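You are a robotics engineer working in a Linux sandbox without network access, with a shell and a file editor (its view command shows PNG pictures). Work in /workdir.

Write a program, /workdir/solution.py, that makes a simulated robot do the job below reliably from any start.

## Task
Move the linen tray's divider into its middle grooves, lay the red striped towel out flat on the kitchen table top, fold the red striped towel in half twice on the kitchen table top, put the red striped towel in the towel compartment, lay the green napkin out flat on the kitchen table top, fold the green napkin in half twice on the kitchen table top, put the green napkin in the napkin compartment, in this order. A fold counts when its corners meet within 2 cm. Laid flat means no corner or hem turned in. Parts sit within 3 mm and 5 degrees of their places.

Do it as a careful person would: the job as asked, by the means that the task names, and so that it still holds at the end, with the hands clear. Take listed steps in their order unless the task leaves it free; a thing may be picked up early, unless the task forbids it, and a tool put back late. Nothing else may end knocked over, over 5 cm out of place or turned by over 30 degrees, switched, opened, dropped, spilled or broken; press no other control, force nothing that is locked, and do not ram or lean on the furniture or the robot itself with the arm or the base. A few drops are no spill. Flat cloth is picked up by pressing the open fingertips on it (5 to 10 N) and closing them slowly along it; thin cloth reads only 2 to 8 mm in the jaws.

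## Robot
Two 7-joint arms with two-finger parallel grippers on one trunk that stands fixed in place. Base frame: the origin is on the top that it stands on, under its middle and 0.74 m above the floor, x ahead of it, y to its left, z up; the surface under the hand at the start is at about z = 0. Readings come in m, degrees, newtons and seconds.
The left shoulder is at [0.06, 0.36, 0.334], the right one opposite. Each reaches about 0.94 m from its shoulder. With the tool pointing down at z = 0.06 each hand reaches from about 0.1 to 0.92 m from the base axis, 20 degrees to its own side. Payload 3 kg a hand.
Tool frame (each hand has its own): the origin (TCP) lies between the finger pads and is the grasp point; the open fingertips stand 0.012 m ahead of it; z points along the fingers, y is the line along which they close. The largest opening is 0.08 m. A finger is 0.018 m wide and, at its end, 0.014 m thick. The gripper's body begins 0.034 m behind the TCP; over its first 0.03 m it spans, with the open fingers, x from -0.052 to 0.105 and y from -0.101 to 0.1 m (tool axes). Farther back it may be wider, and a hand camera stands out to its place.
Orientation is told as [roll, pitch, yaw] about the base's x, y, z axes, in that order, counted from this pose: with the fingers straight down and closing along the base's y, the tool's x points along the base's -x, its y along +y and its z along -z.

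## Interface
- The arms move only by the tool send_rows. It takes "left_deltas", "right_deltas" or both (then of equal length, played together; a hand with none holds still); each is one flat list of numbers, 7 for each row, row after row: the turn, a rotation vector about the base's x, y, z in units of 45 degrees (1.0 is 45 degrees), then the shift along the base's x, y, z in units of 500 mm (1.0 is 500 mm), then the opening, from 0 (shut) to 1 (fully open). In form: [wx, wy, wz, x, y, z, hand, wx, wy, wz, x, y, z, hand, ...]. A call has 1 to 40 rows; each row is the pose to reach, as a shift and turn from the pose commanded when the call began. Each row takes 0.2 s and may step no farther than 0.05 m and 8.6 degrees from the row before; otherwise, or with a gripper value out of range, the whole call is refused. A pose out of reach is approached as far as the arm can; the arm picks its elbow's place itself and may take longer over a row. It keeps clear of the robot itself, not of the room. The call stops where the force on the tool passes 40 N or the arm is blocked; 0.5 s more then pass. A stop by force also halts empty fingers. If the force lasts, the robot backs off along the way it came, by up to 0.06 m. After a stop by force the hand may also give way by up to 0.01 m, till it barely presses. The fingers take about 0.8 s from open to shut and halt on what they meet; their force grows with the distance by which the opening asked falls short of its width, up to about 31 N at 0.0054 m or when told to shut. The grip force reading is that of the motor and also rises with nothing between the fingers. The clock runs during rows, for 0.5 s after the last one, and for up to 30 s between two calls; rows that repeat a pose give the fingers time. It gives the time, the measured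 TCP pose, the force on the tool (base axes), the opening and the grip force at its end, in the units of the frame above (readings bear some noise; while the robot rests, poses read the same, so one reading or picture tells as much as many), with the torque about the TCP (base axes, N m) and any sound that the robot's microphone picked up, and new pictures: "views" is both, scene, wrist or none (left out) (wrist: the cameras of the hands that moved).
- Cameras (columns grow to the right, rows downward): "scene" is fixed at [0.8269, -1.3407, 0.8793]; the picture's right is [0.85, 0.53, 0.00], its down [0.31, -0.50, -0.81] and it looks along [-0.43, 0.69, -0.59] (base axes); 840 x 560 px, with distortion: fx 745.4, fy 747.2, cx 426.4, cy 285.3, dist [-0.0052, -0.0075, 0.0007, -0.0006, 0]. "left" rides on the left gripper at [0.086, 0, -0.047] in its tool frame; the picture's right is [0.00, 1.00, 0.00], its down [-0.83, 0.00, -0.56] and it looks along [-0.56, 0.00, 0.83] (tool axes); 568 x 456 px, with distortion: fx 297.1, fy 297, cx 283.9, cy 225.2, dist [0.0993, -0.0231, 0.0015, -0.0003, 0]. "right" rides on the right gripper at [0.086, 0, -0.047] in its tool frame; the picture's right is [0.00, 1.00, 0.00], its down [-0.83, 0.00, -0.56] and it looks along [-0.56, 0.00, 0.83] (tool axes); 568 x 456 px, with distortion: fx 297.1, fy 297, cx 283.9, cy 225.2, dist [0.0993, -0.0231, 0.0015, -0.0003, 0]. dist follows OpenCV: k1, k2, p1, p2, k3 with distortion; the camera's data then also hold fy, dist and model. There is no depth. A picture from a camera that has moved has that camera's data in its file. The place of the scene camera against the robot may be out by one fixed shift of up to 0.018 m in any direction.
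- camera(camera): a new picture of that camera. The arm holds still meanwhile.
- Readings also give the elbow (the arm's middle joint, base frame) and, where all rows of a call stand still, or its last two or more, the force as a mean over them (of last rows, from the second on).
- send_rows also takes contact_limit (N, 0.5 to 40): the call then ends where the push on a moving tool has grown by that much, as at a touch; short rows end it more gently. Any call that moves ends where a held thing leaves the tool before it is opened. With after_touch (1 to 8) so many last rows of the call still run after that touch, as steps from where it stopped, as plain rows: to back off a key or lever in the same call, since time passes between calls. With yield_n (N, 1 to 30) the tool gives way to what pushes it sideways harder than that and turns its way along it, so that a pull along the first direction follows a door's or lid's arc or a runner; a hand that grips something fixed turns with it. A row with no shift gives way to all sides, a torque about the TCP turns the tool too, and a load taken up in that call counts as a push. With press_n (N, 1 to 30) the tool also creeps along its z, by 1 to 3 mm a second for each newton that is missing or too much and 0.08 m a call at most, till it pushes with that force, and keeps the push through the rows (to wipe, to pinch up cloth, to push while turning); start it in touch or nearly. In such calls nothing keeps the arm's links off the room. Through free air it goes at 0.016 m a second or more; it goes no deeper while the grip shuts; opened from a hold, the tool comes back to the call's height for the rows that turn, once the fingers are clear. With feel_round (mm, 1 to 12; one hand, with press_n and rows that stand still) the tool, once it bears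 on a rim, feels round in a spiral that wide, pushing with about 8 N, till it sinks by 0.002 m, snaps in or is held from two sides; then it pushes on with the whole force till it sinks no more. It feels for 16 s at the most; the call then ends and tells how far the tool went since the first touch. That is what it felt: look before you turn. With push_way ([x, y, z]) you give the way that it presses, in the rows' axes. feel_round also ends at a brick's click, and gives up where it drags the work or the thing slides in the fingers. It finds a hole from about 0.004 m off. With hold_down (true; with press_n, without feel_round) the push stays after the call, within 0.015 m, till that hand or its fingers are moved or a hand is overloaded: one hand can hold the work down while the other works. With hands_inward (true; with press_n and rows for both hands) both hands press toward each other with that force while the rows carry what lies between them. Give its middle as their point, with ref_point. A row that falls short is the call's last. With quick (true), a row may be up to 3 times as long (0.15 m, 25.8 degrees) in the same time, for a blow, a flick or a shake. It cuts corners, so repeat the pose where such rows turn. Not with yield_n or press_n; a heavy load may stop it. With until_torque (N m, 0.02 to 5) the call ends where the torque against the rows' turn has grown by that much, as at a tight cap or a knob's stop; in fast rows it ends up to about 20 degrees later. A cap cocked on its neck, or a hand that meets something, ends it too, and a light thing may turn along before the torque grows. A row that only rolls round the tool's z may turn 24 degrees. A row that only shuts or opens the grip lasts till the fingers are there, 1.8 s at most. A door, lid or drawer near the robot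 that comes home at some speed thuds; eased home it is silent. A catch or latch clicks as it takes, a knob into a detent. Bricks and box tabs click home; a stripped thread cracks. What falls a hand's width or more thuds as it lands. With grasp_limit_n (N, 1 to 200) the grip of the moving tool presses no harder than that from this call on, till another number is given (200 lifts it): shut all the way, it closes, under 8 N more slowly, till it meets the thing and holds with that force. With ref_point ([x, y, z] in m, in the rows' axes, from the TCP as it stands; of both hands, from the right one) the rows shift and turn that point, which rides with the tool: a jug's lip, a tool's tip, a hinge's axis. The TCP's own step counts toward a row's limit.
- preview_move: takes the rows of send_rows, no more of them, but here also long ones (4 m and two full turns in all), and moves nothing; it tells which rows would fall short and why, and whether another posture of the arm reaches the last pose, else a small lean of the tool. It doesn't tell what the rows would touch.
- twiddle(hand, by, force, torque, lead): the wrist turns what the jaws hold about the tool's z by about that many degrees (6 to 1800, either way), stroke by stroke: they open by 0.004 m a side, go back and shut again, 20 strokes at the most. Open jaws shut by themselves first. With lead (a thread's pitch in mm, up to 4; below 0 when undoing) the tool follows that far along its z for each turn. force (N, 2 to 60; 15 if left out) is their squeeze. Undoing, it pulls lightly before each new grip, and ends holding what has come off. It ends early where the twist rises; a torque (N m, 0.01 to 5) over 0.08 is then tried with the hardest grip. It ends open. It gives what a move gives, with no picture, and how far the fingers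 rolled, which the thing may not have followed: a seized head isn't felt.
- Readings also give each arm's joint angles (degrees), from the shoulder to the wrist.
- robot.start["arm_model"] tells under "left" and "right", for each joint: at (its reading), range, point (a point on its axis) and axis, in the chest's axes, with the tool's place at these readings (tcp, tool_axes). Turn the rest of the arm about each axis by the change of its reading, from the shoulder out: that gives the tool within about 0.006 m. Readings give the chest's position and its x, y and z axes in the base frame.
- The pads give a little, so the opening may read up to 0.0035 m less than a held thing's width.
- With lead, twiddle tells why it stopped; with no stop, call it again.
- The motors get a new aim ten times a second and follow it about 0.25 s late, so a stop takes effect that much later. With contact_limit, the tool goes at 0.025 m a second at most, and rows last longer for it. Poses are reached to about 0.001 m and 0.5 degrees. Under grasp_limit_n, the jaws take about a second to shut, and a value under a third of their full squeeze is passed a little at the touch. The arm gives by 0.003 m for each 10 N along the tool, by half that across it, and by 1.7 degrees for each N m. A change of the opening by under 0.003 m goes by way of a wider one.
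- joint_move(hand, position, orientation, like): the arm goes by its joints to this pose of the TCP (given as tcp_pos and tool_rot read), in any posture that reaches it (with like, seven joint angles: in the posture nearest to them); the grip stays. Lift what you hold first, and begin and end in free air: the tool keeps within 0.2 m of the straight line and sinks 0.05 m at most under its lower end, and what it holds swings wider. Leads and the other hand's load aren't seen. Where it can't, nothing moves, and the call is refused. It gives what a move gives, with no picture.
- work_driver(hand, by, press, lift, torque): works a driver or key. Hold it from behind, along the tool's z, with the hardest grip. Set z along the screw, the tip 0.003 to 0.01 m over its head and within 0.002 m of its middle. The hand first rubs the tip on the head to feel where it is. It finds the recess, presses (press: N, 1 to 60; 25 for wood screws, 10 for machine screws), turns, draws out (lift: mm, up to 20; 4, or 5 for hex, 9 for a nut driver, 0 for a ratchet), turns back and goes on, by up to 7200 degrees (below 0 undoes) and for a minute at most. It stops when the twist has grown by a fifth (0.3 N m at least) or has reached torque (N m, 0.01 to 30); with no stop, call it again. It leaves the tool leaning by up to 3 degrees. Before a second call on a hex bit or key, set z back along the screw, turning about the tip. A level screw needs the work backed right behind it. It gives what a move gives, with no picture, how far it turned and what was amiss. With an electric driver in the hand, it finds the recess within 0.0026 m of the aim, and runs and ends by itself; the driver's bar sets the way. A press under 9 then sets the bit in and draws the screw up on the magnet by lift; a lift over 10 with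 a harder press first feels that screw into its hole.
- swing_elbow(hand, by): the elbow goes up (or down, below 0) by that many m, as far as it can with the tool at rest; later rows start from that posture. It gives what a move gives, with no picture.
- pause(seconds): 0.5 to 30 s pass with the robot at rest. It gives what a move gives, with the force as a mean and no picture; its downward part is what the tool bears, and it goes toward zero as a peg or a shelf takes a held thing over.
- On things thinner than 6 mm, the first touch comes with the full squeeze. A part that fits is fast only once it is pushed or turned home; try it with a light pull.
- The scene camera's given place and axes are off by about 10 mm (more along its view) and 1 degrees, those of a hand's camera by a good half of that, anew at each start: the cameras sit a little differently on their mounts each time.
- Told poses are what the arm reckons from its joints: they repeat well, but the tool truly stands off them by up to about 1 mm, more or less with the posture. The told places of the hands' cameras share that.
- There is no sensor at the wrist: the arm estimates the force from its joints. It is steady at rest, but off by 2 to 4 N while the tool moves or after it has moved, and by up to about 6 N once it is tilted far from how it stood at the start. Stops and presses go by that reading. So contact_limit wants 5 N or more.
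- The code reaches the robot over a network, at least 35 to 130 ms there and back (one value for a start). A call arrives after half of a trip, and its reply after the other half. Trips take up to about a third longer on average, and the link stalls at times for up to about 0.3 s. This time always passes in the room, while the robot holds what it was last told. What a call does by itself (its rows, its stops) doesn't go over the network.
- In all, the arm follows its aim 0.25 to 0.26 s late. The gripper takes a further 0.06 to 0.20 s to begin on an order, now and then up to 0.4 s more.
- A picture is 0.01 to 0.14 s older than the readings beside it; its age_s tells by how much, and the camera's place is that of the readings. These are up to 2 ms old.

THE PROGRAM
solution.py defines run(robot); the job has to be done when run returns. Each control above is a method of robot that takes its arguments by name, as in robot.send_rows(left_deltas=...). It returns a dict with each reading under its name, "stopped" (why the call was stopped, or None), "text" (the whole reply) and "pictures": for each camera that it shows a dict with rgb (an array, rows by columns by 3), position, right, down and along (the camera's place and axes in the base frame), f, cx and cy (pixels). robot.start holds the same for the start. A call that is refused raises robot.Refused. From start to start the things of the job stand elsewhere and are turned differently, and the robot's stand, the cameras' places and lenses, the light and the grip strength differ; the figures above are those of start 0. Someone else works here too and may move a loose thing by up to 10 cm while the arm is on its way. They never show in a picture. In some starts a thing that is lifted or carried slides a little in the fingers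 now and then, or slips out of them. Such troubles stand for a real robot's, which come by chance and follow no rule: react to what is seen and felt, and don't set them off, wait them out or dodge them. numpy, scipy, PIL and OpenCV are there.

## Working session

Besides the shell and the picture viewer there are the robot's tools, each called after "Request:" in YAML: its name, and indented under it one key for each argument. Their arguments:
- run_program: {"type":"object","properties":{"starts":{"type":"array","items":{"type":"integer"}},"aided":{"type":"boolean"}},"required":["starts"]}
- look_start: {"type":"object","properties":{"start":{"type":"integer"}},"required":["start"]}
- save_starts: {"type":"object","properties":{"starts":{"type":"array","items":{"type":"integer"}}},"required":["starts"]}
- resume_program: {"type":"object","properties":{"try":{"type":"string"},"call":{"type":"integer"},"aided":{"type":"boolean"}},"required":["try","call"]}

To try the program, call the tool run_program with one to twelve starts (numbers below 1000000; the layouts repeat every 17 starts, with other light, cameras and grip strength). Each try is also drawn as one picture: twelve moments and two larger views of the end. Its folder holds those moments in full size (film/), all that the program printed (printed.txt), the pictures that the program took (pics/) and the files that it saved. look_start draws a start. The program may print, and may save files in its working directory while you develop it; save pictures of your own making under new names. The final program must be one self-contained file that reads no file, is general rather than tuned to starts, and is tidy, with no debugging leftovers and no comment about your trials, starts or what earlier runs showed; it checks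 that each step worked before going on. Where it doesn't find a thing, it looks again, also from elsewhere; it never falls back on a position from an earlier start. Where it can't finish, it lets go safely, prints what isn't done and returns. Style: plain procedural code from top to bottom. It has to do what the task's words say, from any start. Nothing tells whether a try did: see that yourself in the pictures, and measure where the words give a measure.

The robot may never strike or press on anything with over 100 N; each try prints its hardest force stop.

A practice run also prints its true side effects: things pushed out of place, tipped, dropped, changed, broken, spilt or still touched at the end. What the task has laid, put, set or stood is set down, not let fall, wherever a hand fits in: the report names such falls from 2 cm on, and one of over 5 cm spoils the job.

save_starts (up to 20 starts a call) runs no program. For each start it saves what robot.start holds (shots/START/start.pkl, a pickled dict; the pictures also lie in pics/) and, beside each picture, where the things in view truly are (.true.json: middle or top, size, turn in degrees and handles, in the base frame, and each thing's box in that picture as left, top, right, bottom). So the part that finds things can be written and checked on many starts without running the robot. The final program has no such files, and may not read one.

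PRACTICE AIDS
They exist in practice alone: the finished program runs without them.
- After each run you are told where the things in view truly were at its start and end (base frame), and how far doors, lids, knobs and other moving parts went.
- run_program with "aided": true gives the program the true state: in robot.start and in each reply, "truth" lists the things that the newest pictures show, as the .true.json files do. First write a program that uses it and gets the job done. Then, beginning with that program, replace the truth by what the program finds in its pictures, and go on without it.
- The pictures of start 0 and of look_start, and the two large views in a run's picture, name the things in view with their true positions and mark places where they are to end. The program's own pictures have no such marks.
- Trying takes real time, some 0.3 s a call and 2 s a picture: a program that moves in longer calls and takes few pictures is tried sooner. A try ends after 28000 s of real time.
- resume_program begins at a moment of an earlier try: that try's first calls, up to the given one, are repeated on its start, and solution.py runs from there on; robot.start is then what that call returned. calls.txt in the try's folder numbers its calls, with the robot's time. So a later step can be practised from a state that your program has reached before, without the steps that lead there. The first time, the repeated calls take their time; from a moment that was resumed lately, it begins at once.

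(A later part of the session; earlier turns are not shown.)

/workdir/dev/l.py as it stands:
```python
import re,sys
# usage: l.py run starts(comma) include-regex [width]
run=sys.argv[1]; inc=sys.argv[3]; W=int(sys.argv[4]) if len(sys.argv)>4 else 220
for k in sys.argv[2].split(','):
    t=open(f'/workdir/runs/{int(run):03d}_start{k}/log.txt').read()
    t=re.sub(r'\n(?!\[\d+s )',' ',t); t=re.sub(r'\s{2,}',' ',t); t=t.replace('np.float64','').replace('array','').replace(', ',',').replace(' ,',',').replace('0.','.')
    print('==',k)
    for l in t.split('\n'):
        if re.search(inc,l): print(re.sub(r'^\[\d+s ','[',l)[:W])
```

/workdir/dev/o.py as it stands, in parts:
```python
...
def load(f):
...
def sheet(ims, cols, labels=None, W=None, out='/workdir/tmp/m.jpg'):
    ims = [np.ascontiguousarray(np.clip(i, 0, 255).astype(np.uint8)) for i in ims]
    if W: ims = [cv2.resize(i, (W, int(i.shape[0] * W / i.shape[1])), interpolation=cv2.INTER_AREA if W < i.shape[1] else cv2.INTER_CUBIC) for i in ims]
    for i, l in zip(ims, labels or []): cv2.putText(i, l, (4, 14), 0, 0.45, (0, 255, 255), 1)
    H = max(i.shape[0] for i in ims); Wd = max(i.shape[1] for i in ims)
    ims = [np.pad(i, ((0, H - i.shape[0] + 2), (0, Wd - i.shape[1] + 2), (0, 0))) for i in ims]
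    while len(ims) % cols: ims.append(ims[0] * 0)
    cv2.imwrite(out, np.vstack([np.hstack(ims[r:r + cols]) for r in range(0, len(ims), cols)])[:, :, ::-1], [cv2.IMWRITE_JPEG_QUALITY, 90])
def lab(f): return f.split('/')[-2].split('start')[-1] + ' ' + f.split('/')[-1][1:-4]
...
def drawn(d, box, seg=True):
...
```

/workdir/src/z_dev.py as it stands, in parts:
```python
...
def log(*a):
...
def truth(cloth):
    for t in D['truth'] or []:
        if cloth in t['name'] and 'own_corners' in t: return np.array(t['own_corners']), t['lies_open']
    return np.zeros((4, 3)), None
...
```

View /workdir/tmp/m.jpg

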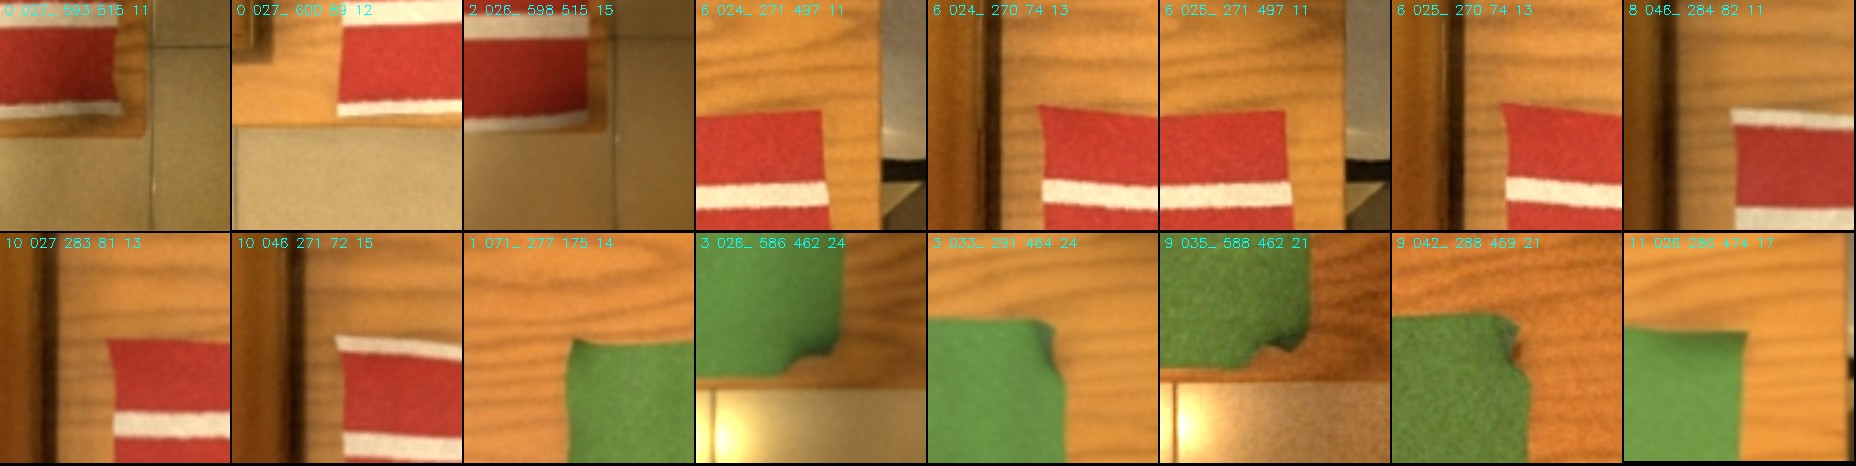

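```bash
cd /workdir/dev; cat > z2.py <<'E'
import o,sys,glob
from o import *
ims=[];labs=[]
for k in sys.argv[2].split(','):
    fs=sorted(glob.glob(f'/workdir/runs/{sys.argv[1]}_start{k}/s*.pkl'))
    for i,f in enumerate(fs):
        if f.endswith('plow.pkl'):
            g=[x for x in fs[:i] if x.endswith('find.pkl')][-1]
            ims.append(drawn(load(g),(0.40,0.65,0.12,0.43),False)); labs.append(lab(g))
            for x in fs[i:i+3]:
                if not x.endswith(('plow.pkl','carry.pkl','put.pkl')): break
                if x.endswith('carry.pkl'): continue
                ims.append(load(x)['pic']['rgb']); labs.append(lab(x))
            g=fs[min(i+3,len(fs)-1)]
            if g.endswith('tray.pkl'):
                d=load(g); b=(0.33,0.58,-0.25,0.06) if any(truth('towel')[0][:,1]>-0.3) and truth('towel')[0][0,1]<0 and truth('napkin')[0][0,1]<-0.3 else (0.13,0.38,-0.25,0.06)
                ims.append(drawn(d,b,False)); labs.append(lab(g))
            while len(ims)%4: ims.append(ims[-1]*0); labs.append('')
sheet(ims,8,labs,232)
E
python z2.py 023 6,8,10,3,7,9
```

```text
(no output)
```

View /workdir/tmp/m.jpg

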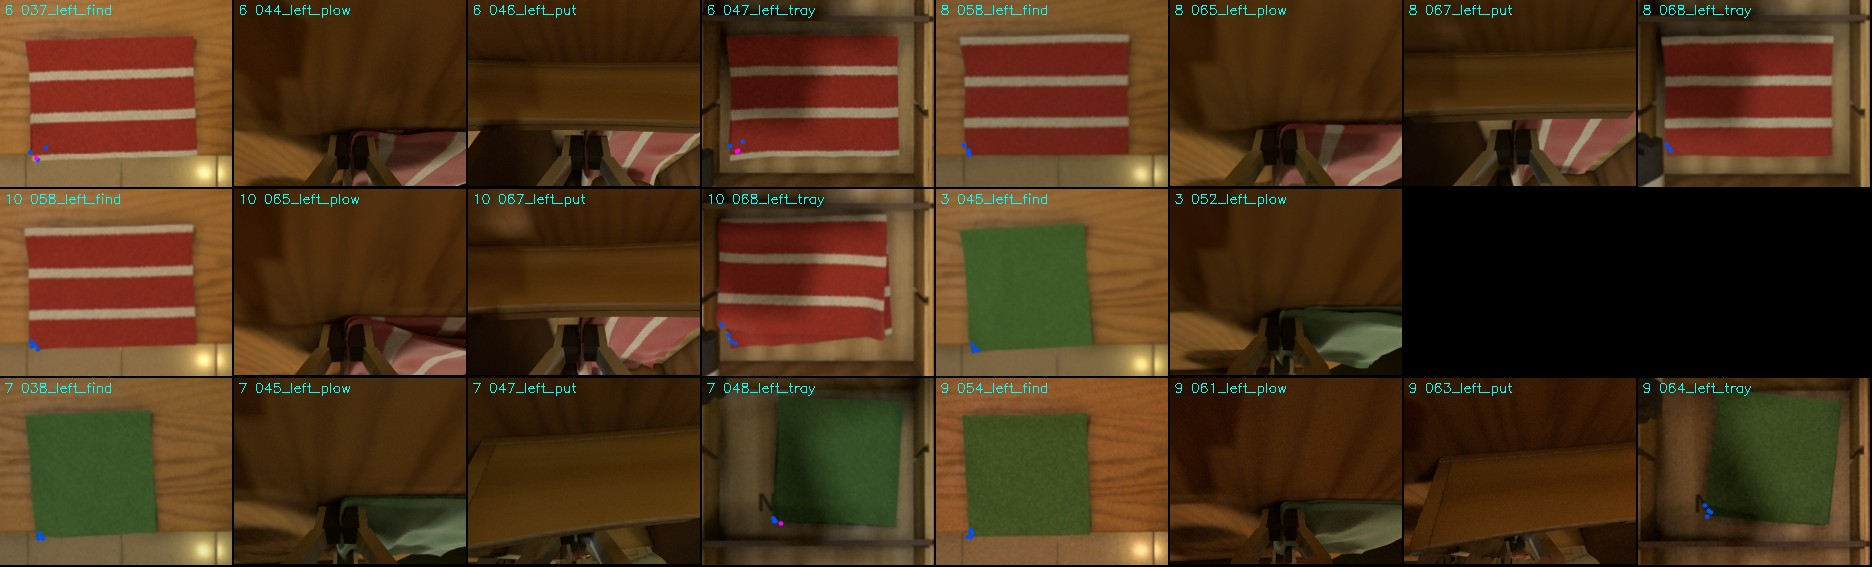

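```bash
cd /workdir/dev; python l.py 023 11,7,6 "tray |groove|divider|div grip|lowered|SEAT|!!.*left the tool" 230 | sed -E 's/ q\[[^]]*\]//g' | grep -v "^\[2[0-9]\.\|^\[34[2-9]\|^\[35" | head -60; python l.py 023 6 "BLOCKED|blocked" 400;  python l.py 023 5,3,7 "meet the" 400
```

```text
== 11
[19.2 c13] tray .6906 .0 [.3532,-.0976]
[31.2 c158] tray .6837 .0 [.3535,-.0978]
[31.2 c158] divider [-.113,-.097] 1.5176
[31.2 c158] groove .0002 .6027
[31.2 c158] groove -.001 .2473
[31.2 c158] divider [-.112,-.096] 1.7317
[313.2 c160] divider edge -.1097 8.1751
[316.2 c162] div grip L [.244,-.098,.06] [0,0,-89] F[0,-1,0] w.0054 g40 [.0,-.2,-89.8] -89.7251
[321.8 c165] lowered .1012 L [.353,-.098,.106] [0,0,-89] F[-1,0,0] w.0054 g40
[321.8 c165] SEAT 0 0 0 no
[328.6 c167] lowered .0352 L [.387,.233,.054] [0,0,-90] F[1,0,1] w.0058 g40
[33.8 c169] !! stopped in row 1 (left hand): the held thing left the tool; the commanded pose is now the measured one [] L [.386,.235,.13] [0,0,-90] F[1,0,0] w.0 g31
[335.1 c173] tray .7209 .25 [.3536,-.0966]
[335.1 c173] divider [-.212,.199] 4.0465
[335.1 c174] tray .7115 .25 [.3532,-.0971]
[335.1 c174] divider [-.212,.2] 4.065
[335.1 c175] tray .7135 .25 [.3532,-.0971]
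[335.1 c175] divider [-.212,.2] 3.9184
[335.1 c176] tray .7144 .25 [.3532,-.0971]
[335.1 c176] divider [-.212,.2] 4.0063
[335.1 c177] tray .7136 .25 [.3532,-.0971]
[335.1 c177] divider [-.212,.2] 3.9988
[335.1 c177] TROUBLE the divider is not in its middle grooves L [.353,-.117,.315] [0,30,-90] F[0,0,-1] w.0799 g0 R [.481,-.478,.3] [0,0,0] F[0,1,0] w.0799 g0
== 7
[19.3 c13] tray .6504 .0 [.3526,-.0974]
[298.9 c160] tray .6632 .0 [.3522,-.0966]
[298.9 c160] divider [-.113,-.092] 11.7245
[298.9 c160] groove .0006 .7173
[298.9 c160] groove -.0001 .2404
[298.9 c160] divider [-.113,-.093] 12.2176
[301.2 c162] divider edge -.1102 8.8142
[304.3 c164] div grip L [.243,-.097,.059] [0,0,-89] F[0,0,0] w.0057 g41 [.2,.0,-89.8] -89.8373
[309.6 c167] lowered .1001 L [.352,-.096,.1] [0,0,-89] F[0,1,-1] w.0057 g41
[311.8 c168] lowered .0581 L [.353,-.097,.059] [0,0,-89] F[0,-1,1] w.0057 g41
[311.8 c168] SEAT 0 0 0 yes
[315.6 c172] tray .6923 .0 [.3517,-.0954]
[315.6 c172] divider [-.002,.001] 11.4531
[315.6 c173] tray .6759 .0 [.3518,-.0978]
== 6
[19.1 c13] tray .6346 -.5 [.3547,-.0963]
[341.1 c173] tray .6891 -.25 [.3544,-.0961]
[341.1 c173] divider [-.114,-.093] 9.805
[341.1 c173] groove -.0007 .7659
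[341.1 c173] groove -.0004 .2176
[341.1 c173] divider [-.113,-.093] 1.3336
[403.1 c207] tray .6904 -.5 [.3545,-.0959]
== 6
[253.3 c123] !! stopped in row 24 (left hand): the arm was blocked (arm near the other arm); the commanded pose is now the mea [] R [.294,.271,.136] [0,-7,3] F[0,0,0] w.0501 g0 q[85,35,-15,100,2,42,67] L [.572,.288,.229] [-1,-9,-172] F[0,-1,0] w.0501 g0 q[9,6,-1,124,1,57,-166]
[253.3 c123] TROUBLE stopped in row 24 (left hand): the arm was blocked (arm near the other arm); the commanded pose is now the measured one L [.572,.288,.229] [-1,-9,-172] F[0,-1,0] w.0501 g0 q[9,6,-1,124,1,57,-166] R [.294,.271,.136] [0,-7,3] F[0,0,0] w.0501 g0 q[85,35,-15,100,2,42,67]
== 5
[248.9 c124] !! out of reach ['right hand out of reach,approached as far as the arm can: row 2 (row 2: the arm would meet the other arm; short by .016 m and 1.0 degrees)'] R [.444,.204,.04] [0,-14,89] F[0,0,1] w.0502 g0 q[35,46,20,103,-13,21,-29]
[25.9 c126] !! out of reach ['right hand out of reach,approached as far as the arm can: row 1 (row 1: the arm would meet the other arm; short by .024 m and 1.0 degrees)'] R [.444,.204,.04] [0,-14,89] F[0,0,1] w.0502 g0 q[42,45,13,103,0,20,-38]
[275.3 c140] !! out of reach ['right hand out of reach,approached as far as the arm can: row 2 (row 2: the arm would meet the other arm; short by .013 m and 1.0 degrees)'] R [.444,.209,.04] [0,-14,89] F[0,0,1] w.0504 g0 q[46,44,9,102,6,21,-42]
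[276.1 c141] !! out of reach ['right hand out of reach,approached as far as the arm can: row 1 (row 1: the arm would meet the other arm; short by .022 m and 1.0 degrees)'] R [.444,.21,.039] [0,-14,89] F[0,1,1] w.0504 g0 q[46,45,9,102,6,21,-42]
== 3
[33.1 c171] !! out of reach ['right hand out of reach,approached as far as the arm can: row 2 (row 2: the arm would meet the other arm; short by .005 m and .0 degrees)'] R [.451,.213,.042] [0,-15,90] F[0,0,3] w.0501 g0 q[28,49,26,100,-23,23,-24]
== 7
[263.5 c140] !! out of reach ['right hand out of reach,approached as far as the arm can: row 2 (row 2: the arm would meet the other arm; short by .008 m and 1.0 degrees)'] R [.448,.215,.042] [0,-15,90] F[-1,0,2] w.05 g0 q[51,45,5,101,14,21,-49]
```

```bash
cd /workdir; sed -n 160,172p runs/023_start11/calls.txt | cut -c1-260; ls runs/023_start11/film runs/023_start11/pics | head -30; grep -l "slipped out" runs/*/log.txt; grep -h "left the tool" runs/0{08,09,10,11,12,13,14,15,16,23}_*/log.txt | sed -E 's/the commanded.*one//; s/ q\[[^]]*\]//g' | cut -c1-200
```

```text
160 313.2 s camera
161 315.0 s send_rows
162 316.2 s send_rows
163 317.7 s send_rows
164 319.7 s send_rows
165 321.8 s send_rows
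166 325.8 s send_rows
167 328.6 s send_rows
168 329.8 s send_rows
169 330.8 s send_rows
170 331.9 s send_rows
171 332.7 s send_rows
172 335.1 s send_rows
runs/023_start11/film:
00_0s.png
01_25s.png
02_66s.png
03_91s.png
04_136s.png
05_176s.png
06_262s.png
07_329s.png
08_456s.png
09_568s.png
10_744s.png
11_785s.png

runs/023_start11/pics:
000_left.json
000_left.png
000_right.json
000_right.png
000_scene.json
000_scene.png
002_left.json
002_left.png
003_right.json
003_right.png
006_left.json
006_left.png
007_right.json
007_right.png
010_left.json
runs/011_start11/log.txt
runs/011_start9/log.txt
runs/014_start1/log.txt
runs/016_start9/log.txt
[1311s 601.1 c358]    !! stopped in row 6 (left hand): the held thing left the tool;  [] L [0.324, -0.098, 0.151] [0, 0, -89] F[1, -1, 1] w0.0 g23
[1311s 601.1 c358] TROUBLE stopped in row 6 (left hand): the held thing left the tool; 
[51s 24.9 c18]    !! stopped in row 7 (left hand): the held thing left the tool;  [] L [0.283, -0.096, 0.124] [0, 0, -89] F[0, 0, -1] w0.0 g31
[51s 24.9 c18] TROUBLE stopped in row 7 (left hand): the held thing left the tool; 
[67s 26.6 c19]    !! stopped in row 7 (left hand): the held thing left the tool;  [] L [0.291, -0.097, 0.114] [0, 0, -89] F[0, -1, -1] w0.0 g29
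[67s 26.6 c19] TROUBLE stopped in row 7 (left hand): the held thing left the tool; 
[62s 25.3 c19]    !! stopped in row 7 (left hand): the held thing left the tool;  [] L [0.29, -0.096, 0.114] [0, 0, -89] F[0, 0, 0] w0.0 g17
[62s 25.3 c19] TROUBLE stopped in row 7 (left hand): the held thing left the tool; 
[265s 86.5 c46]    !! stopped in row 24 (right hand): the held thing left the tool;  [] R [0.446, -0.33, 0.606] [0, 0, 22] F[1, 0, 2] w0.0 g24
[265s 86.5 c46] TROUBLE stopped in row 24 (right hand): the held thing left the tool;  L [0.457, 0.567, 0.419] [0, -27, -89] F[1, -2, 1] w0.08 g0 R [0.446, -0.33, 0.606] [0, 0, 22] F[1, 0, 2] w0.0 g24
[2159s 428.2 c189]    !! stopped in row 7 (right hand): the held thing left the tool;  [] R [0.486, 0.275, 0.018] [0, 0, -169] F[0, 0, 3] w0.0151 g2
[2547s 521.0 c244]    !! stopped in row 3 (left hand): the held thing left the tool;  [] L [0.477, 0.398, 0.3] [0, 0, -90] F[0, 2, 0] w0.0 g17
[2445s 546.3 c281]    !! stopped in row 8 (left hand): the held thing left the tool;  [] R [0.571, 0.138, 0.015] [0, 8, 95] F[0, -1, 1] w0.0056 g1 L [0.541, 0.461, 0.015] [0, 0, -84] F[-1, 0, 0] w0.00
[1329s 309.6 c153]    !! stopped in row 8 (left hand): the held thing left the tool;  [] L [0.423, 0.268, 0.014] [0, 0, -140] F[-1, 0, 0] w0.009 g0
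[135s 46.0 c27]    !! stopped in row 3 (right hand): the held thing left the tool;  [] R [0.208, -0.566, 0.062] [-2, 15, -63] F[0, 0, 0] w0.0 g13
[135s 46.0 c27] TROUBLE stopped in row 3 (right hand): the held thing left the tool;  L [0.456, 0.568, 0.419] [0, -28, -90] F[0, 0, 0] w0.08 g0 R [0.208, -0.566, 0.062] [-2, 15, -63] F[0, 0, 0] w0.0 g
[3510s 777.4 c388]    !! stopped in row 8 (right hand): the held thing left the tool;  [] R [0.454, 0.207, 0.018] [0, -16, 91] F[-1, -1, 2] w0.0064 g1
[3510s 777.4 c388] TROUBLE stopped in row 8 (right hand): the held thing left the tool;  L [0.452, 0.319, 0.02] [0, -15, -89] F[0, 0, 0] w0.0023 g42 R [0.454, 0.207, 0.018] [0, -16, 91] F[-1, -1, 2] w
[826s 180.3 c94]    !! stopped in row 7 (left hand): the held thing left the tool;  [] R [0.561, 0.125, 0.015] [0, 8, 92] F[0, 0, 2] w0.0152 g0 L [0.551, 0.495, 0.014] [0, 0, -87] F[-1, 0, 0] w0.0146 
[1320s 299.4 c152]    !! stopped in row 3 (right hand): the held thing left the tool;  [] R [0.442, 0.255, 0.018] [0, -15, 88] F[0, -1, 0] w0.009 g0
[1320s 299.4 c152] TROUBLE stopped in row 3 (right hand): the held thing left the tool;  L [0.443, 0.378, 0.016] [0, -15, -91] F[0, 0, 2] w0.0038 g31 R [0.442, 0.255, 0.018] [0, -15, 88] F[0, -1, 0] w
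[1483s 330.8 c169]    !! stopped in row 1 (left hand): the held thing left the tool;  [] L [0.386, 0.235, 0.13] [0, 0, -90] F[1, 0, 0] w0.0 g31
[1483s 330.8 c169] TROUBLE stopped in row 1 (left hand): the held thing left the tool; 
[499s 101.1 c53]    !! stopped in row 7 (right hand): the held thing left the tool;  [] R [0.494, 0.228, 0.016] [0, 0, 79] F[0, -1, 1] w0.0194 g1
[1673s 344.9 c165]    !! stopped in row 4 (right hand): the held thing left the tool;  [] R [0.444, 0.248, 0.018] [0, -15, 87] F[0, -1, 0] w0.0126 g9
[1673s 344.9 c165] TROUBLE stopped in row 4 (right hand): the held thing left the tool;  L [0.451, 0.379, 0.016] [0, -15, -92] F[0, 0, 1] w0.0036 g29 R [0.444, 0.248, 0.018] [0, -15, 87] F[0, -1, 0] w
[2490s 548.0 c260]    !! stopped in row 3 (left hand): the held thing left the tool;  [] L [0.464, 0.426, 0.053] [0, 0, -126] F[0, 0, 1] w0.0 g24
[2490s 548.0 c260] TROUBLE stopped in row 3 (left hand): the held thing left the tool;  L [0.464, 0.426, 0.053] [0, 0, -126] F[0, 0, 1] w0.0 g24 R [0.456, -0.036, 0.419] [0, -28, 89] F[1, 1, 0] w0.08 
[2268s 488.2 c240]    !! stopped in row 2 (right hand): the held thing left the tool;  [] R [0.406, 0.166, 0.013] [0, 0, 156] F[0, -1, 1] w0.0018 g44
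[2322s 510.9 c251]    !! stopped in row 8 (right hand): the held thing left the tool;  [] R [0.415, 0.178, 0.013] [0, 0, 164] F[0, 0, 0] w0.007 g0
[155s 48.1 c27]    !! stopped in row 21 (right hand): the held thing left the tool;  [] R [0.35, -0.655, 0.446] [0, 0, -66] F[0, -2, 1] w0.0 g27
[155s 48.1 c27] TROUBLE stopped in row 21 (right hand): the held thing left the tool;  L [0.457, 0.566, 0.419] [0, -27, -89] F[1, 0, 0] w0.0801 g0 R [0.35, -0.655, 0.446] [0, 0, -66] F[0, -2, 1] w0.0 
```

```bash
cd /workdir; grep "left the tool" runs/*/log.txt | grep -v TROUBLE | sed -E 's/the commanded.*one//; s/ q\[[^]]*\]//g; s/stopped in//; s/the held thing left the tool//' | grep "w0.0 " | cut -c1-170; for f in $(grep -l "div grip" runs/*/log.txt); do echo -n "$f: "; grep -E "SEAT|left the tool.*L \[0\.[23].*-0\.09" $f | grep -v TROUBLE | sed -E 's/.*SEAT.* (yes|no)/\1/; s/.*left the tool.*/LOST/' | tr '\n' ' '; echo; done; grep "slipped out" runs/*/log.txt | cut -c1-220
```

```text
runs/005_start4/log.txt:[842s 150.3 c77]    !!  row 20 (left hand): ; '] L [0.4759, 0.5274, 0.3247] [-3.8, -0.3, -6.1] F[0.9, -0.5, -0.1] w0.0 g23.5 R [0.4714, 0.0688, 0.
runs/005_start9/log.txt:[195s 52.8 c34]    !!  row 12 (right hand): ; '] R [0.3894, -0.638, 0.5281] [-0.2, -0.3, -10.5] F[-0.9, 1.7, 0.9] w0.0 g15.1
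runs/006_start11/log.txt:[55s 23.2 c18]    !!  row 2 (left hand): ;  [] L [0.243, -0.098, 0.125] [0, 0, -89] F[0, -2, 1] w0.0 g28
runs/006_start5/log.txt:[57s 24.8 c17]    !!  row 4 (left hand): ;  [] L [0.242, -0.098, 0.125] [0, 0, -89] F[0, 0, 1] w0.0 g30
runs/010_start0/log.txt:[1311s 601.1 c358]    !!  row 6 (left hand): ;  [] L [0.324, -0.098, 0.151] [0, 0, -89] F[1, -1, 1] w0.0 g23
runs/010_start2/log.txt:[51s 24.9 c18]    !!  row 7 (left hand): ;  [] L [0.283, -0.096, 0.124] [0, 0, -89] F[0, 0, -1] w0.0 g31
runs/011_start11/log.txt:[67s 26.6 c19]    !!  row 7 (left hand): ;  [] L [0.291, -0.097, 0.114] [0, 0, -89] F[0, -1, -1] w0.0 g29
runs/011_start9/log.txt:[62s 25.3 c19]    !!  row 7 (left hand): ;  [] L [0.29, -0.096, 0.114] [0, 0, -89] F[0, 0, 0] w0.0 g17
runs/012_start0/log.txt:[265s 86.5 c46]    !!  row 24 (right hand): ;  [] R [0.446, -0.33, 0.606] [0, 0, 22] F[1, 0, 2] w0.0 g24
runs/014_start1/log.txt:[2547s 521.0 c244]    !!  row 3 (left hand): ;  [] L [0.477, 0.398, 0.3] [0, 0, -90] F[0, 2, 0] w0.0 g17
runs/016_start4/log.txt:[135s 46.0 c27]    !!  row 3 (right hand): ;  [] R [0.208, -0.566, 0.062] [-2, 15, -63] F[0, 0, 0] w0.0 g13
runs/023_start11/log.txt:[1483s 330.8 c169]    !!  row 1 (left hand): ;  [] L [0.386, 0.235, 0.13] [0, 0, -90] F[1, 0, 0] w0.0 g31
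runs/023_start4/log.txt:[2490s 548.0 c260]    !!  row 3 (left hand): ;  [] L [0.464, 0.426, 0.053] [0, 0, -126] F[0, 0, 1] w0.0 g24
runs/023_start8/log.txt:[155s 48.1 c27]    !!  row 21 (right hand): ;  [] R [0.35, -0.655, 0.446] [0, 0, -66] F[0, -2, 1] w0.0 g27
runs/005_start0/log.txt: 
runs/005_start1/log.txt: 
runs/005_start10/log.txt: 
runs/005_start11/log.txt: 
runs/005_start2/log.txt: 
runs/005_start3/log.txt: 
runs/005_start4/log.txt: 
runs/005_start5/log.txt: 
runs/005_start6/log.txt: 
runs/005_start7/log.txt: 
runs/005_start8/log.txt: 
runs/005_start9/log.txt: 
runs/006_start0/log.txt: 
runs/006_start1/log.txt: 
runs/006_start10/log.txt: 
runs/006_start11/log.txt: LOST 
runs/006_start2/log.txt: 
runs/006_start3/log.txt: 
runs/006_start4/log.txt: 
runs/006_start5/log.txt: LOST 
runs/006_start6/log.txt: 
runs/006_start7/log.txt: 
runs/006_start8/log.txt: 
runs/006_start9/log.txt: 
runs/010_start0/log.txt: LOST 
runs/010_start1/log.txt: 
runs/010_start10/log.txt: 
runs/010_start11/log.txt: 
runs/010_start2/log.txt: LOST 
runs/010_start3/log.txt: 
runs/010_start4/log.txt: 
runs/010_start5/log.txt: 
runs/010_start6/log.txt: 
runs/010_start7/log.txt: 
runs/010_start8/log.txt: 
runs/010_start9/log.txt: 
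runs/011_start0/log.txt: yes no no no no no no no 
runs/011_start1/log.txt: yes yes yes no yes no no no 
runs/011_start10/log.txt: yes yes no no no no no no 
runs/011_start11/log.txt: LOST 
runs/011_start2/log.txt: yes no yes no no no no no 
runs/011_start3/log.txt: yes yes no yes yes no yes yes 
runs/011_start4/log.txt: yes no no no no no no no 
runs/011_start5/log.txt: yes no yes yes yes yes no no 
runs/011_start6/log.txt: yes no no no no no no no 
runs/011_start7/log.txt: yes yes yes no no no no yes 
runs/011_start8/log.txt: yes no yes no no no yes no 
runs/011_start9/log.txt: LOST 
runs/012_start0/log.txt: no yes 
runs/012_start1/log.txt: no yes 
runs/012_start10/log.txt: yes 
runs/012_start11/log.txt: yes 
runs/012_start2/log.txt: yes 
runs/012_start3/log.txt: yes 
runs/012_start4/log.txt: no no no no yes 
runs/012_start5/log.txt: yes 
runs/012_start6/log.txt: yes 
runs/012_start7/log.txt: yes 
runs/012_start8/log.txt: no yes 
runs/012_start9/log.txt: yes 
runs/014_start7/log.txt: yes 
runs/016_start0/log.txt: yes 
runs/016_start2/log.txt: yes 
runs/016_start8/log.txt: yes 
runs/023_start10/log.txt: yes 
runs/023_start11/log.txt: no 
runs/023_start3/log.txt: yes 
runs/023_start6/log.txt: yes 
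runs/023_start7/log.txt: yes 
runs/023_start8/log.txt: yes 
runs/023_start9/log.txt: yes 
runs/011_start11/log.txt:    raise Trouble('the divider slipped out')
runs/011_start11/log.txt:<run_path>.Trouble: the divider slipped out
runs/011_start9/log.txt:    raise Trouble('the divider slipped out')
runs/011_start9/log.txt:<run_path>.Trouble: the divider slipped out
runs/014_start1/log.txt:[2584s 528.6 c245] TROUBLE the cloth slipped out L [0.477, 0.572, 0.298] [0, 0, -90] F[0, 0, 0] w0.0 g18 q[-30, -11, 3, 136, 1, 54, -117] R [0.477, 0.099, 0.3] [0, 0, 89] F[1, 0, 1] w0.0021 g42 q[
runs/016_start9/log.txt:[1540s 426.7 c217] TROUBLE the cloth slipped out L [0.446, 0.53, 0.372] [0, 0, -89] F[0, -1, -3] w0.0022 g23 q[-6, -24, -15, 137, -7, 66, -107] R [0.446, 0.198, 0.372] [0, 0, 90] F[0, 2, 0] w0.0 g
```

View /workdir/runs/023_start11/film/07_329s.png

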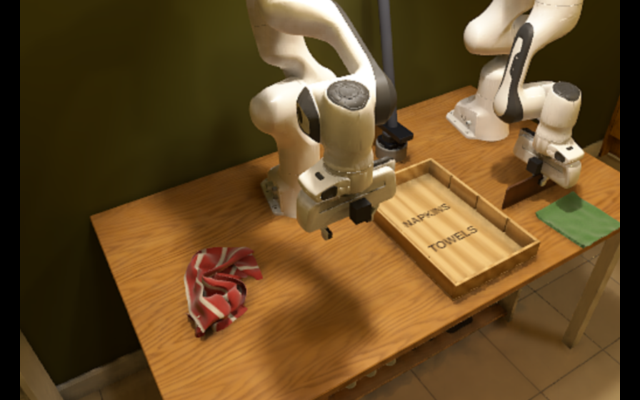

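```bash
cd /workdir; for r in 005_start0 006_start11 010_start0 011_start11 012_start0; do echo "== $r"; grep -n "DIVIDER_GRIP\b.*=\|^def move_divider" runs/$r/solution.py | head -3; done; for r in 006_start11 006_start5 010_start2 011_start11 011_start9 010_start0; do echo "== $r"; grep -A4 "div grip" runs/$r/log.txt | cut -c1-230 | sed -E 's/ q\[[^]]*\]//g' | head -5; done; cd dev; python - <<'E'
import cv2,glob,numpy as np
ims=[]
for r in '006_start11 006_start5 010_start2 011_start11 011_start9 010_start0'.split():
    f=sorted(glob.glob(f'/workdir/runs/{r}/film/*.png'))[-1]
    im=cv2.imread(f); im=cv2.resize(im[100:330,320:620],None,fx=2,fy=2,interpolation=cv2.INTER_CUBIC); cv2.putText(im,r,(5,20),0,0.6,(0,255,255),1); ims.append(im)
cv2.imwrite('/workdir/tmp/m.jpg',np.vstack([np.hstack(ims[:3]),np.hstack(ims[3:])]))
E
```

```text
== 005_start0
== 006_start11
== 010_start0
750:DIVIDER_GRIP = 0.068  # the height at which the fingers take the standing divider
804:def move_divider(tray, rough):
810:    go('left', way(in_tray(tray, exact, 0.0, DIVIDER_GRIP), lean=(0, 0)), step=0.03)
== 011_start11
750:DIVIDER_GRIP = 0.06  # the height at which the fingers take the standing divider
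797:def move_divider(tray, rough):
803:    go('left', way(in_tray(tray, exact, 0.0, DIVIDER_GRIP), lean=(0, 0)), step=0.03, ease=2)
== 012_start0
750:DIVIDER_GRIP = 0.06  # the height at which the fingers take the standing divider
807:def move_divider(tray, rough):
813:    go('left', way(in_tray(tray, exact, 0.0, DIVIDER_GRIP), lean=(0, 0)), step=0.03, ease=2)
== 006_start11
[50s 21.0 c16] div grip L [0.243, -0.098, 0.068] [0, 0, -89] F[-1, 0, 0] w0.0054 g40
[55s 23.2 c18]    !! stopped in row 2 (left hand): the held thing left the tool; the commanded pose is now the measured one [] L [0.243, -0.098, 0.125] [0, 0, -89] F[0, -2, 1] w0.0 g28
[55s 23.2 c18] Traceback (most recent call last):
  File "solution.py", line 1337, in run
    set_divider()
== 006_start5
[53s 22.8 c16] div grip L [0.243, -0.099, 0.067] [0, 0, -89] F[0, -1, 1] w0.0057 g43
[57s 24.8 c17]    !! stopped in row 4 (left hand): the held thing left the tool; the commanded pose is now the measured one [] L [0.242, -0.098, 0.125] [0, 0, -89] F[0, 0, 1] w0.0 g30
[57s 24.8 c17] Traceback (most recent call last):
  File "solution.py", line 1337, in run
    set_divider()
== 010_start2
[48s 23.1 c17] div grip L [0.244, -0.098, 0.068] [0, 0, -90] F[0, -1, -1] w0.0058 g41
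[51s 24.9 c18]    !! stopped in row 7 (left hand): the held thing left the tool; the commanded pose is now the measured one [] L [0.283, -0.096, 0.124] [0, 0, -89] F[0, 0, -1] w0.0 g31
[51s 24.9 c18] TROUBLE stopped in row 7 (left hand): the held thing left the tool; the commanded pose is now the measured one
[59s 28.2 c22] tray 0.7243 0.5 [0.3544, -0.0941]
[59s 28.2 c22] divider [-0.113, -0.09] 9.4479
== 011_start11
[63s 24.7 c18] div grip L [0.243, -0.098, 0.06] [0, 0, -89] F[0, -2, 2] w0.0054 g40 [0.2, 0.1, -89.9] -89.7567
[67s 26.6 c19]    !! stopped in row 7 (left hand): the held thing left the tool; the commanded pose is now the measured one [] L [0.291, -0.097, 0.114] [0, 0, -89] F[0, -1, -1] w0.0 g29
[67s 26.6 c19] TROUBLE stopped in row 7 (left hand): the held thing left the tool; the commanded pose is now the measured one
[73s 29.4 c21] lowered 0.06 L [0.29, -0.097, 0.06] [0, 0, -89] F[0, 0, 0] w0.0 g28
[73s 29.4 c21] Traceback (most recent call last):
== 011_start9
[57s 23.4 c18] div grip L [0.242, -0.097, 0.06] [0, 0, -89] F[0, 0, -1] w0.0058 g23 [-0.1, -0.3, -89.9] -89.8059
[62s 25.3 c19]    !! stopped in row 7 (left hand): the held thing left the tool; the commanded pose is now the measured one [] L [0.29, -0.096, 0.114] [0, 0, -89] F[0, 0, 0] w0.0 g17
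[62s 25.3 c19] TROUBLE stopped in row 7 (left hand): the held thing left the tool; the commanded pose is now the measured one
[67s 28.1 c21] lowered 0.06 L [0.289, -0.097, 0.06] [0, 0, -90] F[1, 0, 0] w0.0 g18
[67s 28.1 c21] Traceback (most recent call last):
== 010_start0
[50s 25.0 c17] div grip L [0.244, -0.098, 0.068] [0, 0, -89] F[2, -1, 0] w0.0057 g31
[60s 28.9 c19]    !! stopped in row 1 (left hand): the force on the tool changed by as much as was asked; the commanded pose now li [] L [0.353, -0.097, 0.114] [0, 0, -89] F[-2, -2, -1] w0.0057 g31
[60s 28.9 c19] touch L [0.353, -0.097, 0.114] [0, 0, -89] F[-2, -2, -1] w0.0057 g31
[62s 30.0 c20]    !! stopped in row 1 (left hand): the force on the tool changed by as much as was asked; the commanded pose now li [] L [0.353, -0.096, 0.112] [0, 0, -89] F[0, -3, -1] w0.0057 g32
[62s 30.0 c20] touch L [0.353, -0.096, 0.112] [0, 0, -89] F[0, -3, -1] w0.0057 g32
```

View /workdir/tmp/m.jpg

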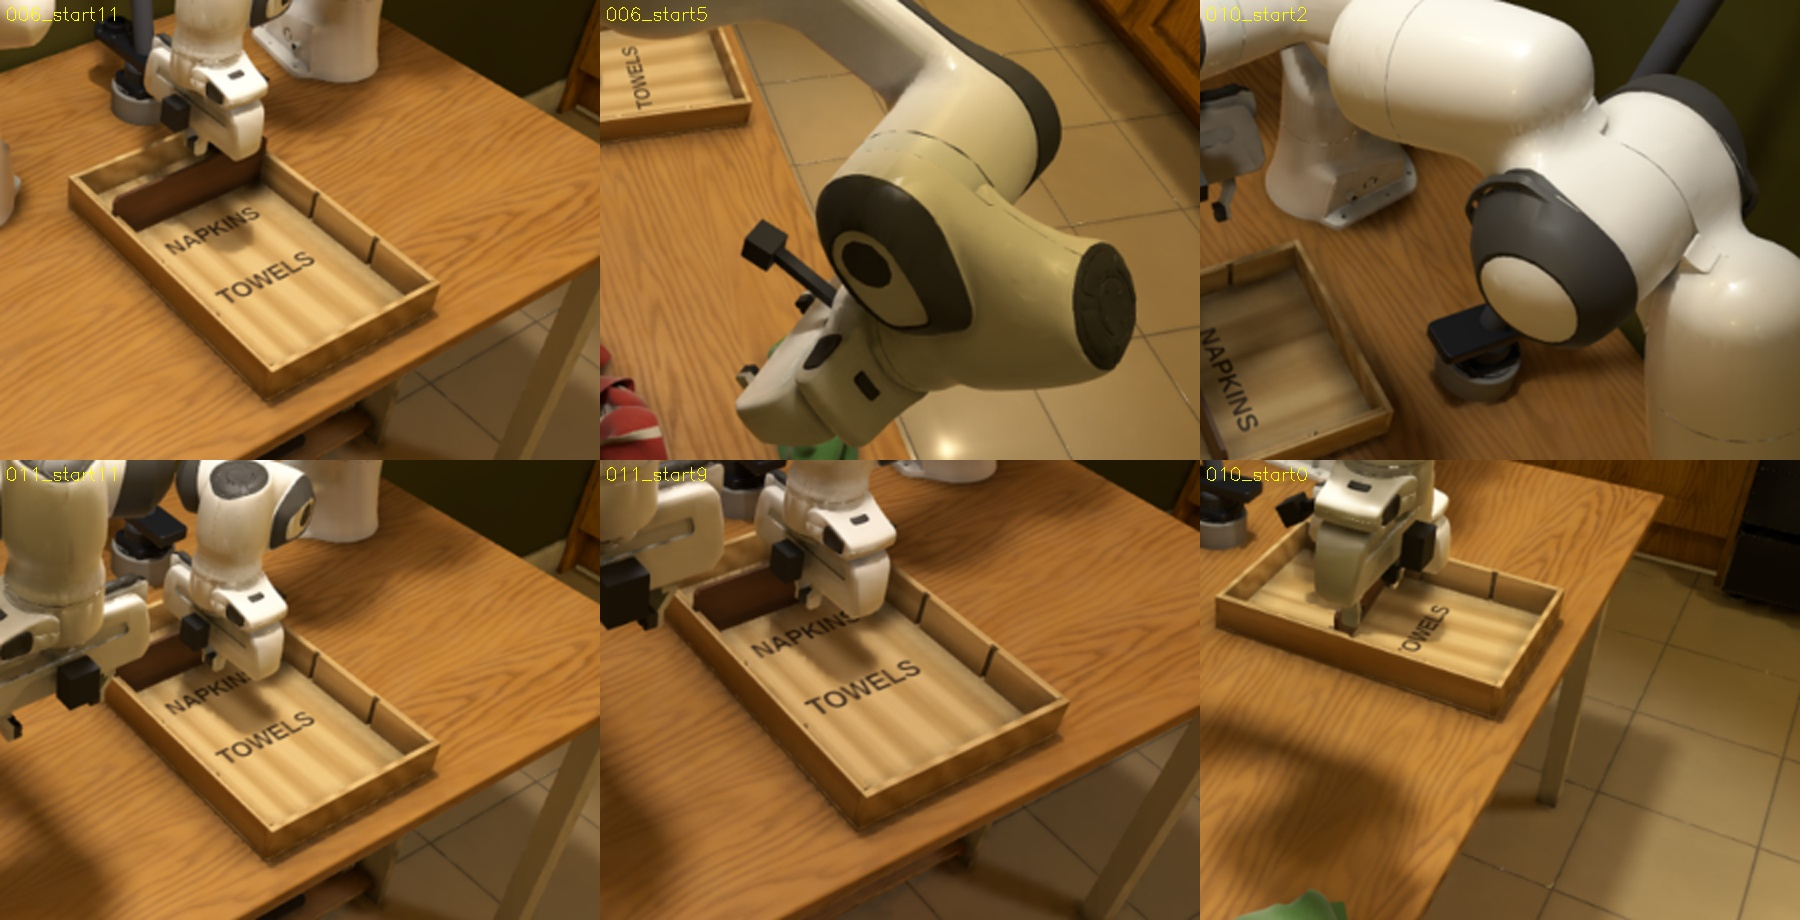

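```bash
cd /workdir; python - <<'E'
import re,glob
for f in sorted(glob.glob('runs/0[12]*/log.txt')):
    t=open(f).read()
    if 'SEAT' not in t: continue
    i=t.index('div grip'); pre=t[:i]
    g=re.findall(r'groove (\S+) (\S+)',pre)[-2:]; tr=re.findall(r'\] tray (\S+) (\S+) \[(.*)\]',pre)[-1]; e=re.findall(r'divider edge (\S+)',pre)[-1]
    l=t[i:].split('\n')[0]; yaw=l.split()[-1]; rot=re.findall(r'\[([^\]]*)\] \S+$',l)
    s=re.findall(r'SEAT (.*)',t)
    print(f[5:16],'rim',tr[1],tr[2],'groove',[x[0] for x in g],[x[1][:4] for x in g],'edge',e,'yaw',yaw,rot,' | '.join(s)[:150])
E
```

```text
011_start0/ rim -0.25 0.3533, -0.0966 groove ['0.0008', '-0.0006'] ['0.87', '0.25'] edge -0.1101 yaw -89.9578 ['-0.1, 0.0, -90.0'] 0 0 0 yes | 0 0 1 no | 0 0 -1 no | 0 3 0 no | 0 -3 0 no | 2.2 0 0 no | -2.2 0 0 no | 0 0 0 no
011_start1/ rim -0.25 0.3532, -0.0981 groove ['0.0006', '-0.0002'] ['0.81', '0.25'] edge -0.1099 yaw -90.0665 ['0.2, -0.2, -90.1'] 0 0 0 yes | 1.2 0 0 yes | -1.2 0 0 yes | 0 0 0.5 no | 0 0 -0.5 yes | 0 1.5 0 no | 0 -1.5 0 no | 0 0 0 no
011_start10 rim 0.0 0.3528, -0.0978 groove ['0.0006', '0.0003'] ['0.71', '0.25'] edge -0.1107 yaw -89.9233 ['0.1, -0.2, -89.9'] 0 0 0 yes | 0 0 1 yes | 0 0 -1 no | 0 3 0 no | 0 -3 0 no | 2.2 0 0 no | -2.2 0 0 no | 0 0 0 no
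011_start2/ rim 0.25 0.3555, -0.0968 groove ['-0.0005', '-0.0012'] ['0.73', '0.22'] edge -0.1104 yaw -89.5835 ['0.0, 0.0, -89.7'] 0 0 0 yes | 0 0 1 no | 0 0 -1 yes | 0 3 0 no | 0 -3 0 no | 2.2 0 0 no | -2.2 0 0 no | 0 0 0 no
011_start3/ rim 0.0 0.354, -0.0978 groove ['0.0008', '-0.0007'] ['0.58', '0.19'] edge -0.1098 yaw -89.6715 ['-0.1, 0.1, -89.9'] 0 0 0 yes | 1.2 0 0 yes | -1.2 0 0 no | 0 0 0.5 yes | 0 0 -0.5 yes | 0 1.5 0 no | 0 -1.5 0 yes | 0 0 0 yes
011_start4/ rim 0.25 0.3528, -0.0965 groove ['0.0003', '-0.0001'] ['0.73', '0.27'] edge -0.1099 yaw -89.6619 ['0.0, -0.1, -89.7'] 0 0 0 yes | 0 0 1 no | 0 0 -1 no | 0 3 0 no | 0 -3 0 no | 2.2 0 0 no | -2.2 0 0 no | 0 0 0 no
011_start5/ rim 0.25 0.3525, -0.0976 groove ['0.0003', '-0.0006'] ['0.72', '0.24'] edge -0.1099 yaw -89.5524 ['-0.1, 0.1, -89.7'] 0 0 0 yes | 1.2 0 0 no | -1.2 0 0 yes | 0 0 0.5 yes | 0 0 -0.5 yes | 0 1.5 0 yes | 0 -1.5 0 no | 0 0 0 no
011_start6/ rim -0.25 0.3545, -0.0965 groove ['0.0001', '-0.0009'] ['0.89', '0.25'] edge -0.1105 yaw -90.0176 ['-0.1, 0.0, -89.9'] 0 0 0 yes | 0 0 1 no | 0 0 -1 no | 0 3 0 no | 0 -3 0 no | 2.2 0 0 no | -2.2 0 0 no | 0 0 0 no
011_start7/ rim 0.0 0.3527, -0.0968 groove ['0.0001', '-0.0006'] ['0.64', '0.27'] edge -0.1104 yaw -89.8443 ['0.0, 0.1, -89.9'] 0 0 0 yes | 1.2 0 0 yes | -1.2 0 0 yes | 0 0 0.5 no | 0 0 -0.5 no | 0 1.5 0 no | 0 -1.5 0 no | 0 0 0 yes
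011_start8/ rim 0.0 0.3548, -0.0973 groove ['0.0001', '-0.001'] ['0.70', '0.24'] edge -0.1098 yaw -89.7628 ['-0.4, 0.0, -89.9'] 0 0 0 yes | 0 0 1 no | 0 0 -1 yes | 0 3 0 no | 0 -3 0 no | 2.2 0 0 no | -2.2 0 0 yes | 0 0 0 no
012_start0/ rim 0.0 0.3536, -0.0966 groove ['0.0005', '-0.0003'] ['0.85', '0.25'] edge -0.1102 yaw -89.8238 ['0.0, 0.0, -89.9'] 0 0 1.5 no | 0 0 0 yes
012_start1/ rim -0.25 0.353, -0.0983 groove ['0.0005', '-0.0003'] ['0.81', '0.24'] edge -0.1098 yaw -90.0548 ['-0.1, 0.1, -90.1'] 0 3 0 no | 0 0 0 yes
012_start10 rim 0.0 0.3532, -0.0966 groove ['0.0002', '-0.0011'] ['0.72', '0.27'] edge -0.1105 yaw -89.7236 ['-0.1, -0.1, -90.0'] 0 0 0 yes
012_start11 rim 0.25 0.3529, -0.0974 groove ['0.0002', '0.0001'] ['0.62', '0.21'] edge -0.1096 yaw -89.7378 ['0.2, -0.2, -89.9'] 0 0 0 yes
012_start2/ rim 0.0 0.3549, -0.0961 groove ['0.0', '-0.0019'] ['0.79', '0.20'] edge -0.1109 yaw -89.5729 ['0.1, 0.0, -89.7'] 0 0 0 yes
012_start3/ rim -0.25 0.3549, -0.0973 groove ['0.0003', '-0.0015'] ['0.69', '0.19'] edge -0.1101 yaw -89.8588 ['0.1, 0.1, -90.1'] 0 0 0 yes
012_start4/ rim 0.25 0.3528, -0.0956 groove ['0.0006', '-0.0006'] ['0.69', '0.25'] edge -0.1103 yaw -89.4763 ['-0.1, -0.3, -89.6'] 0 0 0 no | 0 0 -0.5 no | 0 0 0.5 no | -1.2 0 0 no | 1.2 0 0 yes
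012_start5/ rim 0.25 0.3525, -0.0978 groove ['0.0002', '0.0007'] ['0.75', '0.25'] edge -0.111 yaw -89.8701 ['0.0, 0.0, -89.8'] 0 0 0 yes
012_start6/ rim 0.0 0.3556, -0.0963 groove ['-0.0011', '-0.0018'] ['0.82', '0.20'] edge -0.1107 yaw -89.8443 ['0.0, 0.1, -89.8'] 0 0 0 yes
012_start7/ rim 0.0 0.3518, -0.0972 groove ['0.0009', '-0.0002'] ['0.58', '0.25'] edge -0.1098 yaw -89.7545 ['0.3, 0.0, -89.6'] 0 0 0 yes
012_start8/ rim 0.0 0.3542, -0.0971 groove ['0.0004', '-0.0007'] ['0.57', '0.20'] edge -0.1095 yaw -89.7339 ['0.0, 0.1, -89.9'] 0 0 0 no | 0 0 -0.5 yes
012_start9/ rim 0.0 0.3527, -0.0968 groove ['0.0005', '-0.0005'] ['0.70', '0.23'] edge -0.1099 yaw -89.7884 ['0.1, -0.2, -89.8'] 0 0 0 yes
014_start7/ rim 0.0 0.3524, -0.0977 groove ['0.0003', '-0.0007'] ['0.73', '0.25'] edge -0.1101 yaw -89.76 ['0.3, -0.2, -89.8'] 0 0 0 yes
016_start0/ rim 0.25 0.3532, -0.0966 groove ['0.0002', '-0.0003'] ['0.79', '0.25'] edge -0.1099 yaw -89.631 ['0.2, -0.1, -89.6'] 0 0 0 yes
016_start2/ rim 0.25 0.3543, -0.0969 groove ['-0.0002', '-0.0004'] ['0.68', '0.24'] edge -0.1102 yaw -89.708 ['0.1, -0.2, -89.9'] 0 0 0 yes
016_start8/ rim 0.0 0.3543, -0.097 groove ['0.0006', '-0.0003'] ['0.73', '0.23'] edge -0.1098 yaw -89.8029 ['-0.1, 0.1, -89.8'] 0 0 0 yes
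023_start10 rim -0.25 0.3529, -0.0975 groove ['0.0006', '-0.0008'] ['0.67', '0.23'] edge -0.11 yaw -89.9495 ['0.0, -0.1, -89.7'] 0 0 0 yes
023_start11 rim 0.0 0.3535, -0.0978 groove ['0.0002', '-0.001'] ['0.60', '0.24'] edge -0.1097 yaw -89.7251 ['0.0, -0.2, -89.8'] 0 0 0 no
023_start3/ rim 0.0 0.3537, -0.0968 groove ['0.0007', '-0.0002'] ['0.71', '0.23'] edge -0.1097 yaw -89.7992 ['-0.2, -0.1, -89.9'] 0 0 0 yes
023_start6/ rim -0.25 0.3544, -0.0961 groove ['-0.0007', '-0.0004'] ['0.76', '0.21'] edge -0.1109 yaw -90.3212 ['0.1, -0.4, -90.4'] 0 0 0 yes
023_start7/ rim 0.0 0.3522, -0.0966 groove ['0.0006', '-0.0001'] ['0.71', '0.24'] edge -0.1102 yaw -89.8373 ['0.2, 0.0, -89.8'] 0 0 0 yes
023_start8/ rim 0.0 0.355, -0.097 groove ['-0.0002', '-0.0009'] ['0.67', '0.25'] edge -0.1099 yaw -89.828 ['0.2, 0.0, -89.9'] 0 0 0 yes
023_start9/ rim 0.0 0.3531, -0.0959 groove ['0.0004', '-0.0013'] ['0.80', '0.22'] edge -0.1098 yaw -89.633 ['0.4, -0.1, -89.7'] 0 0 0 yes
```

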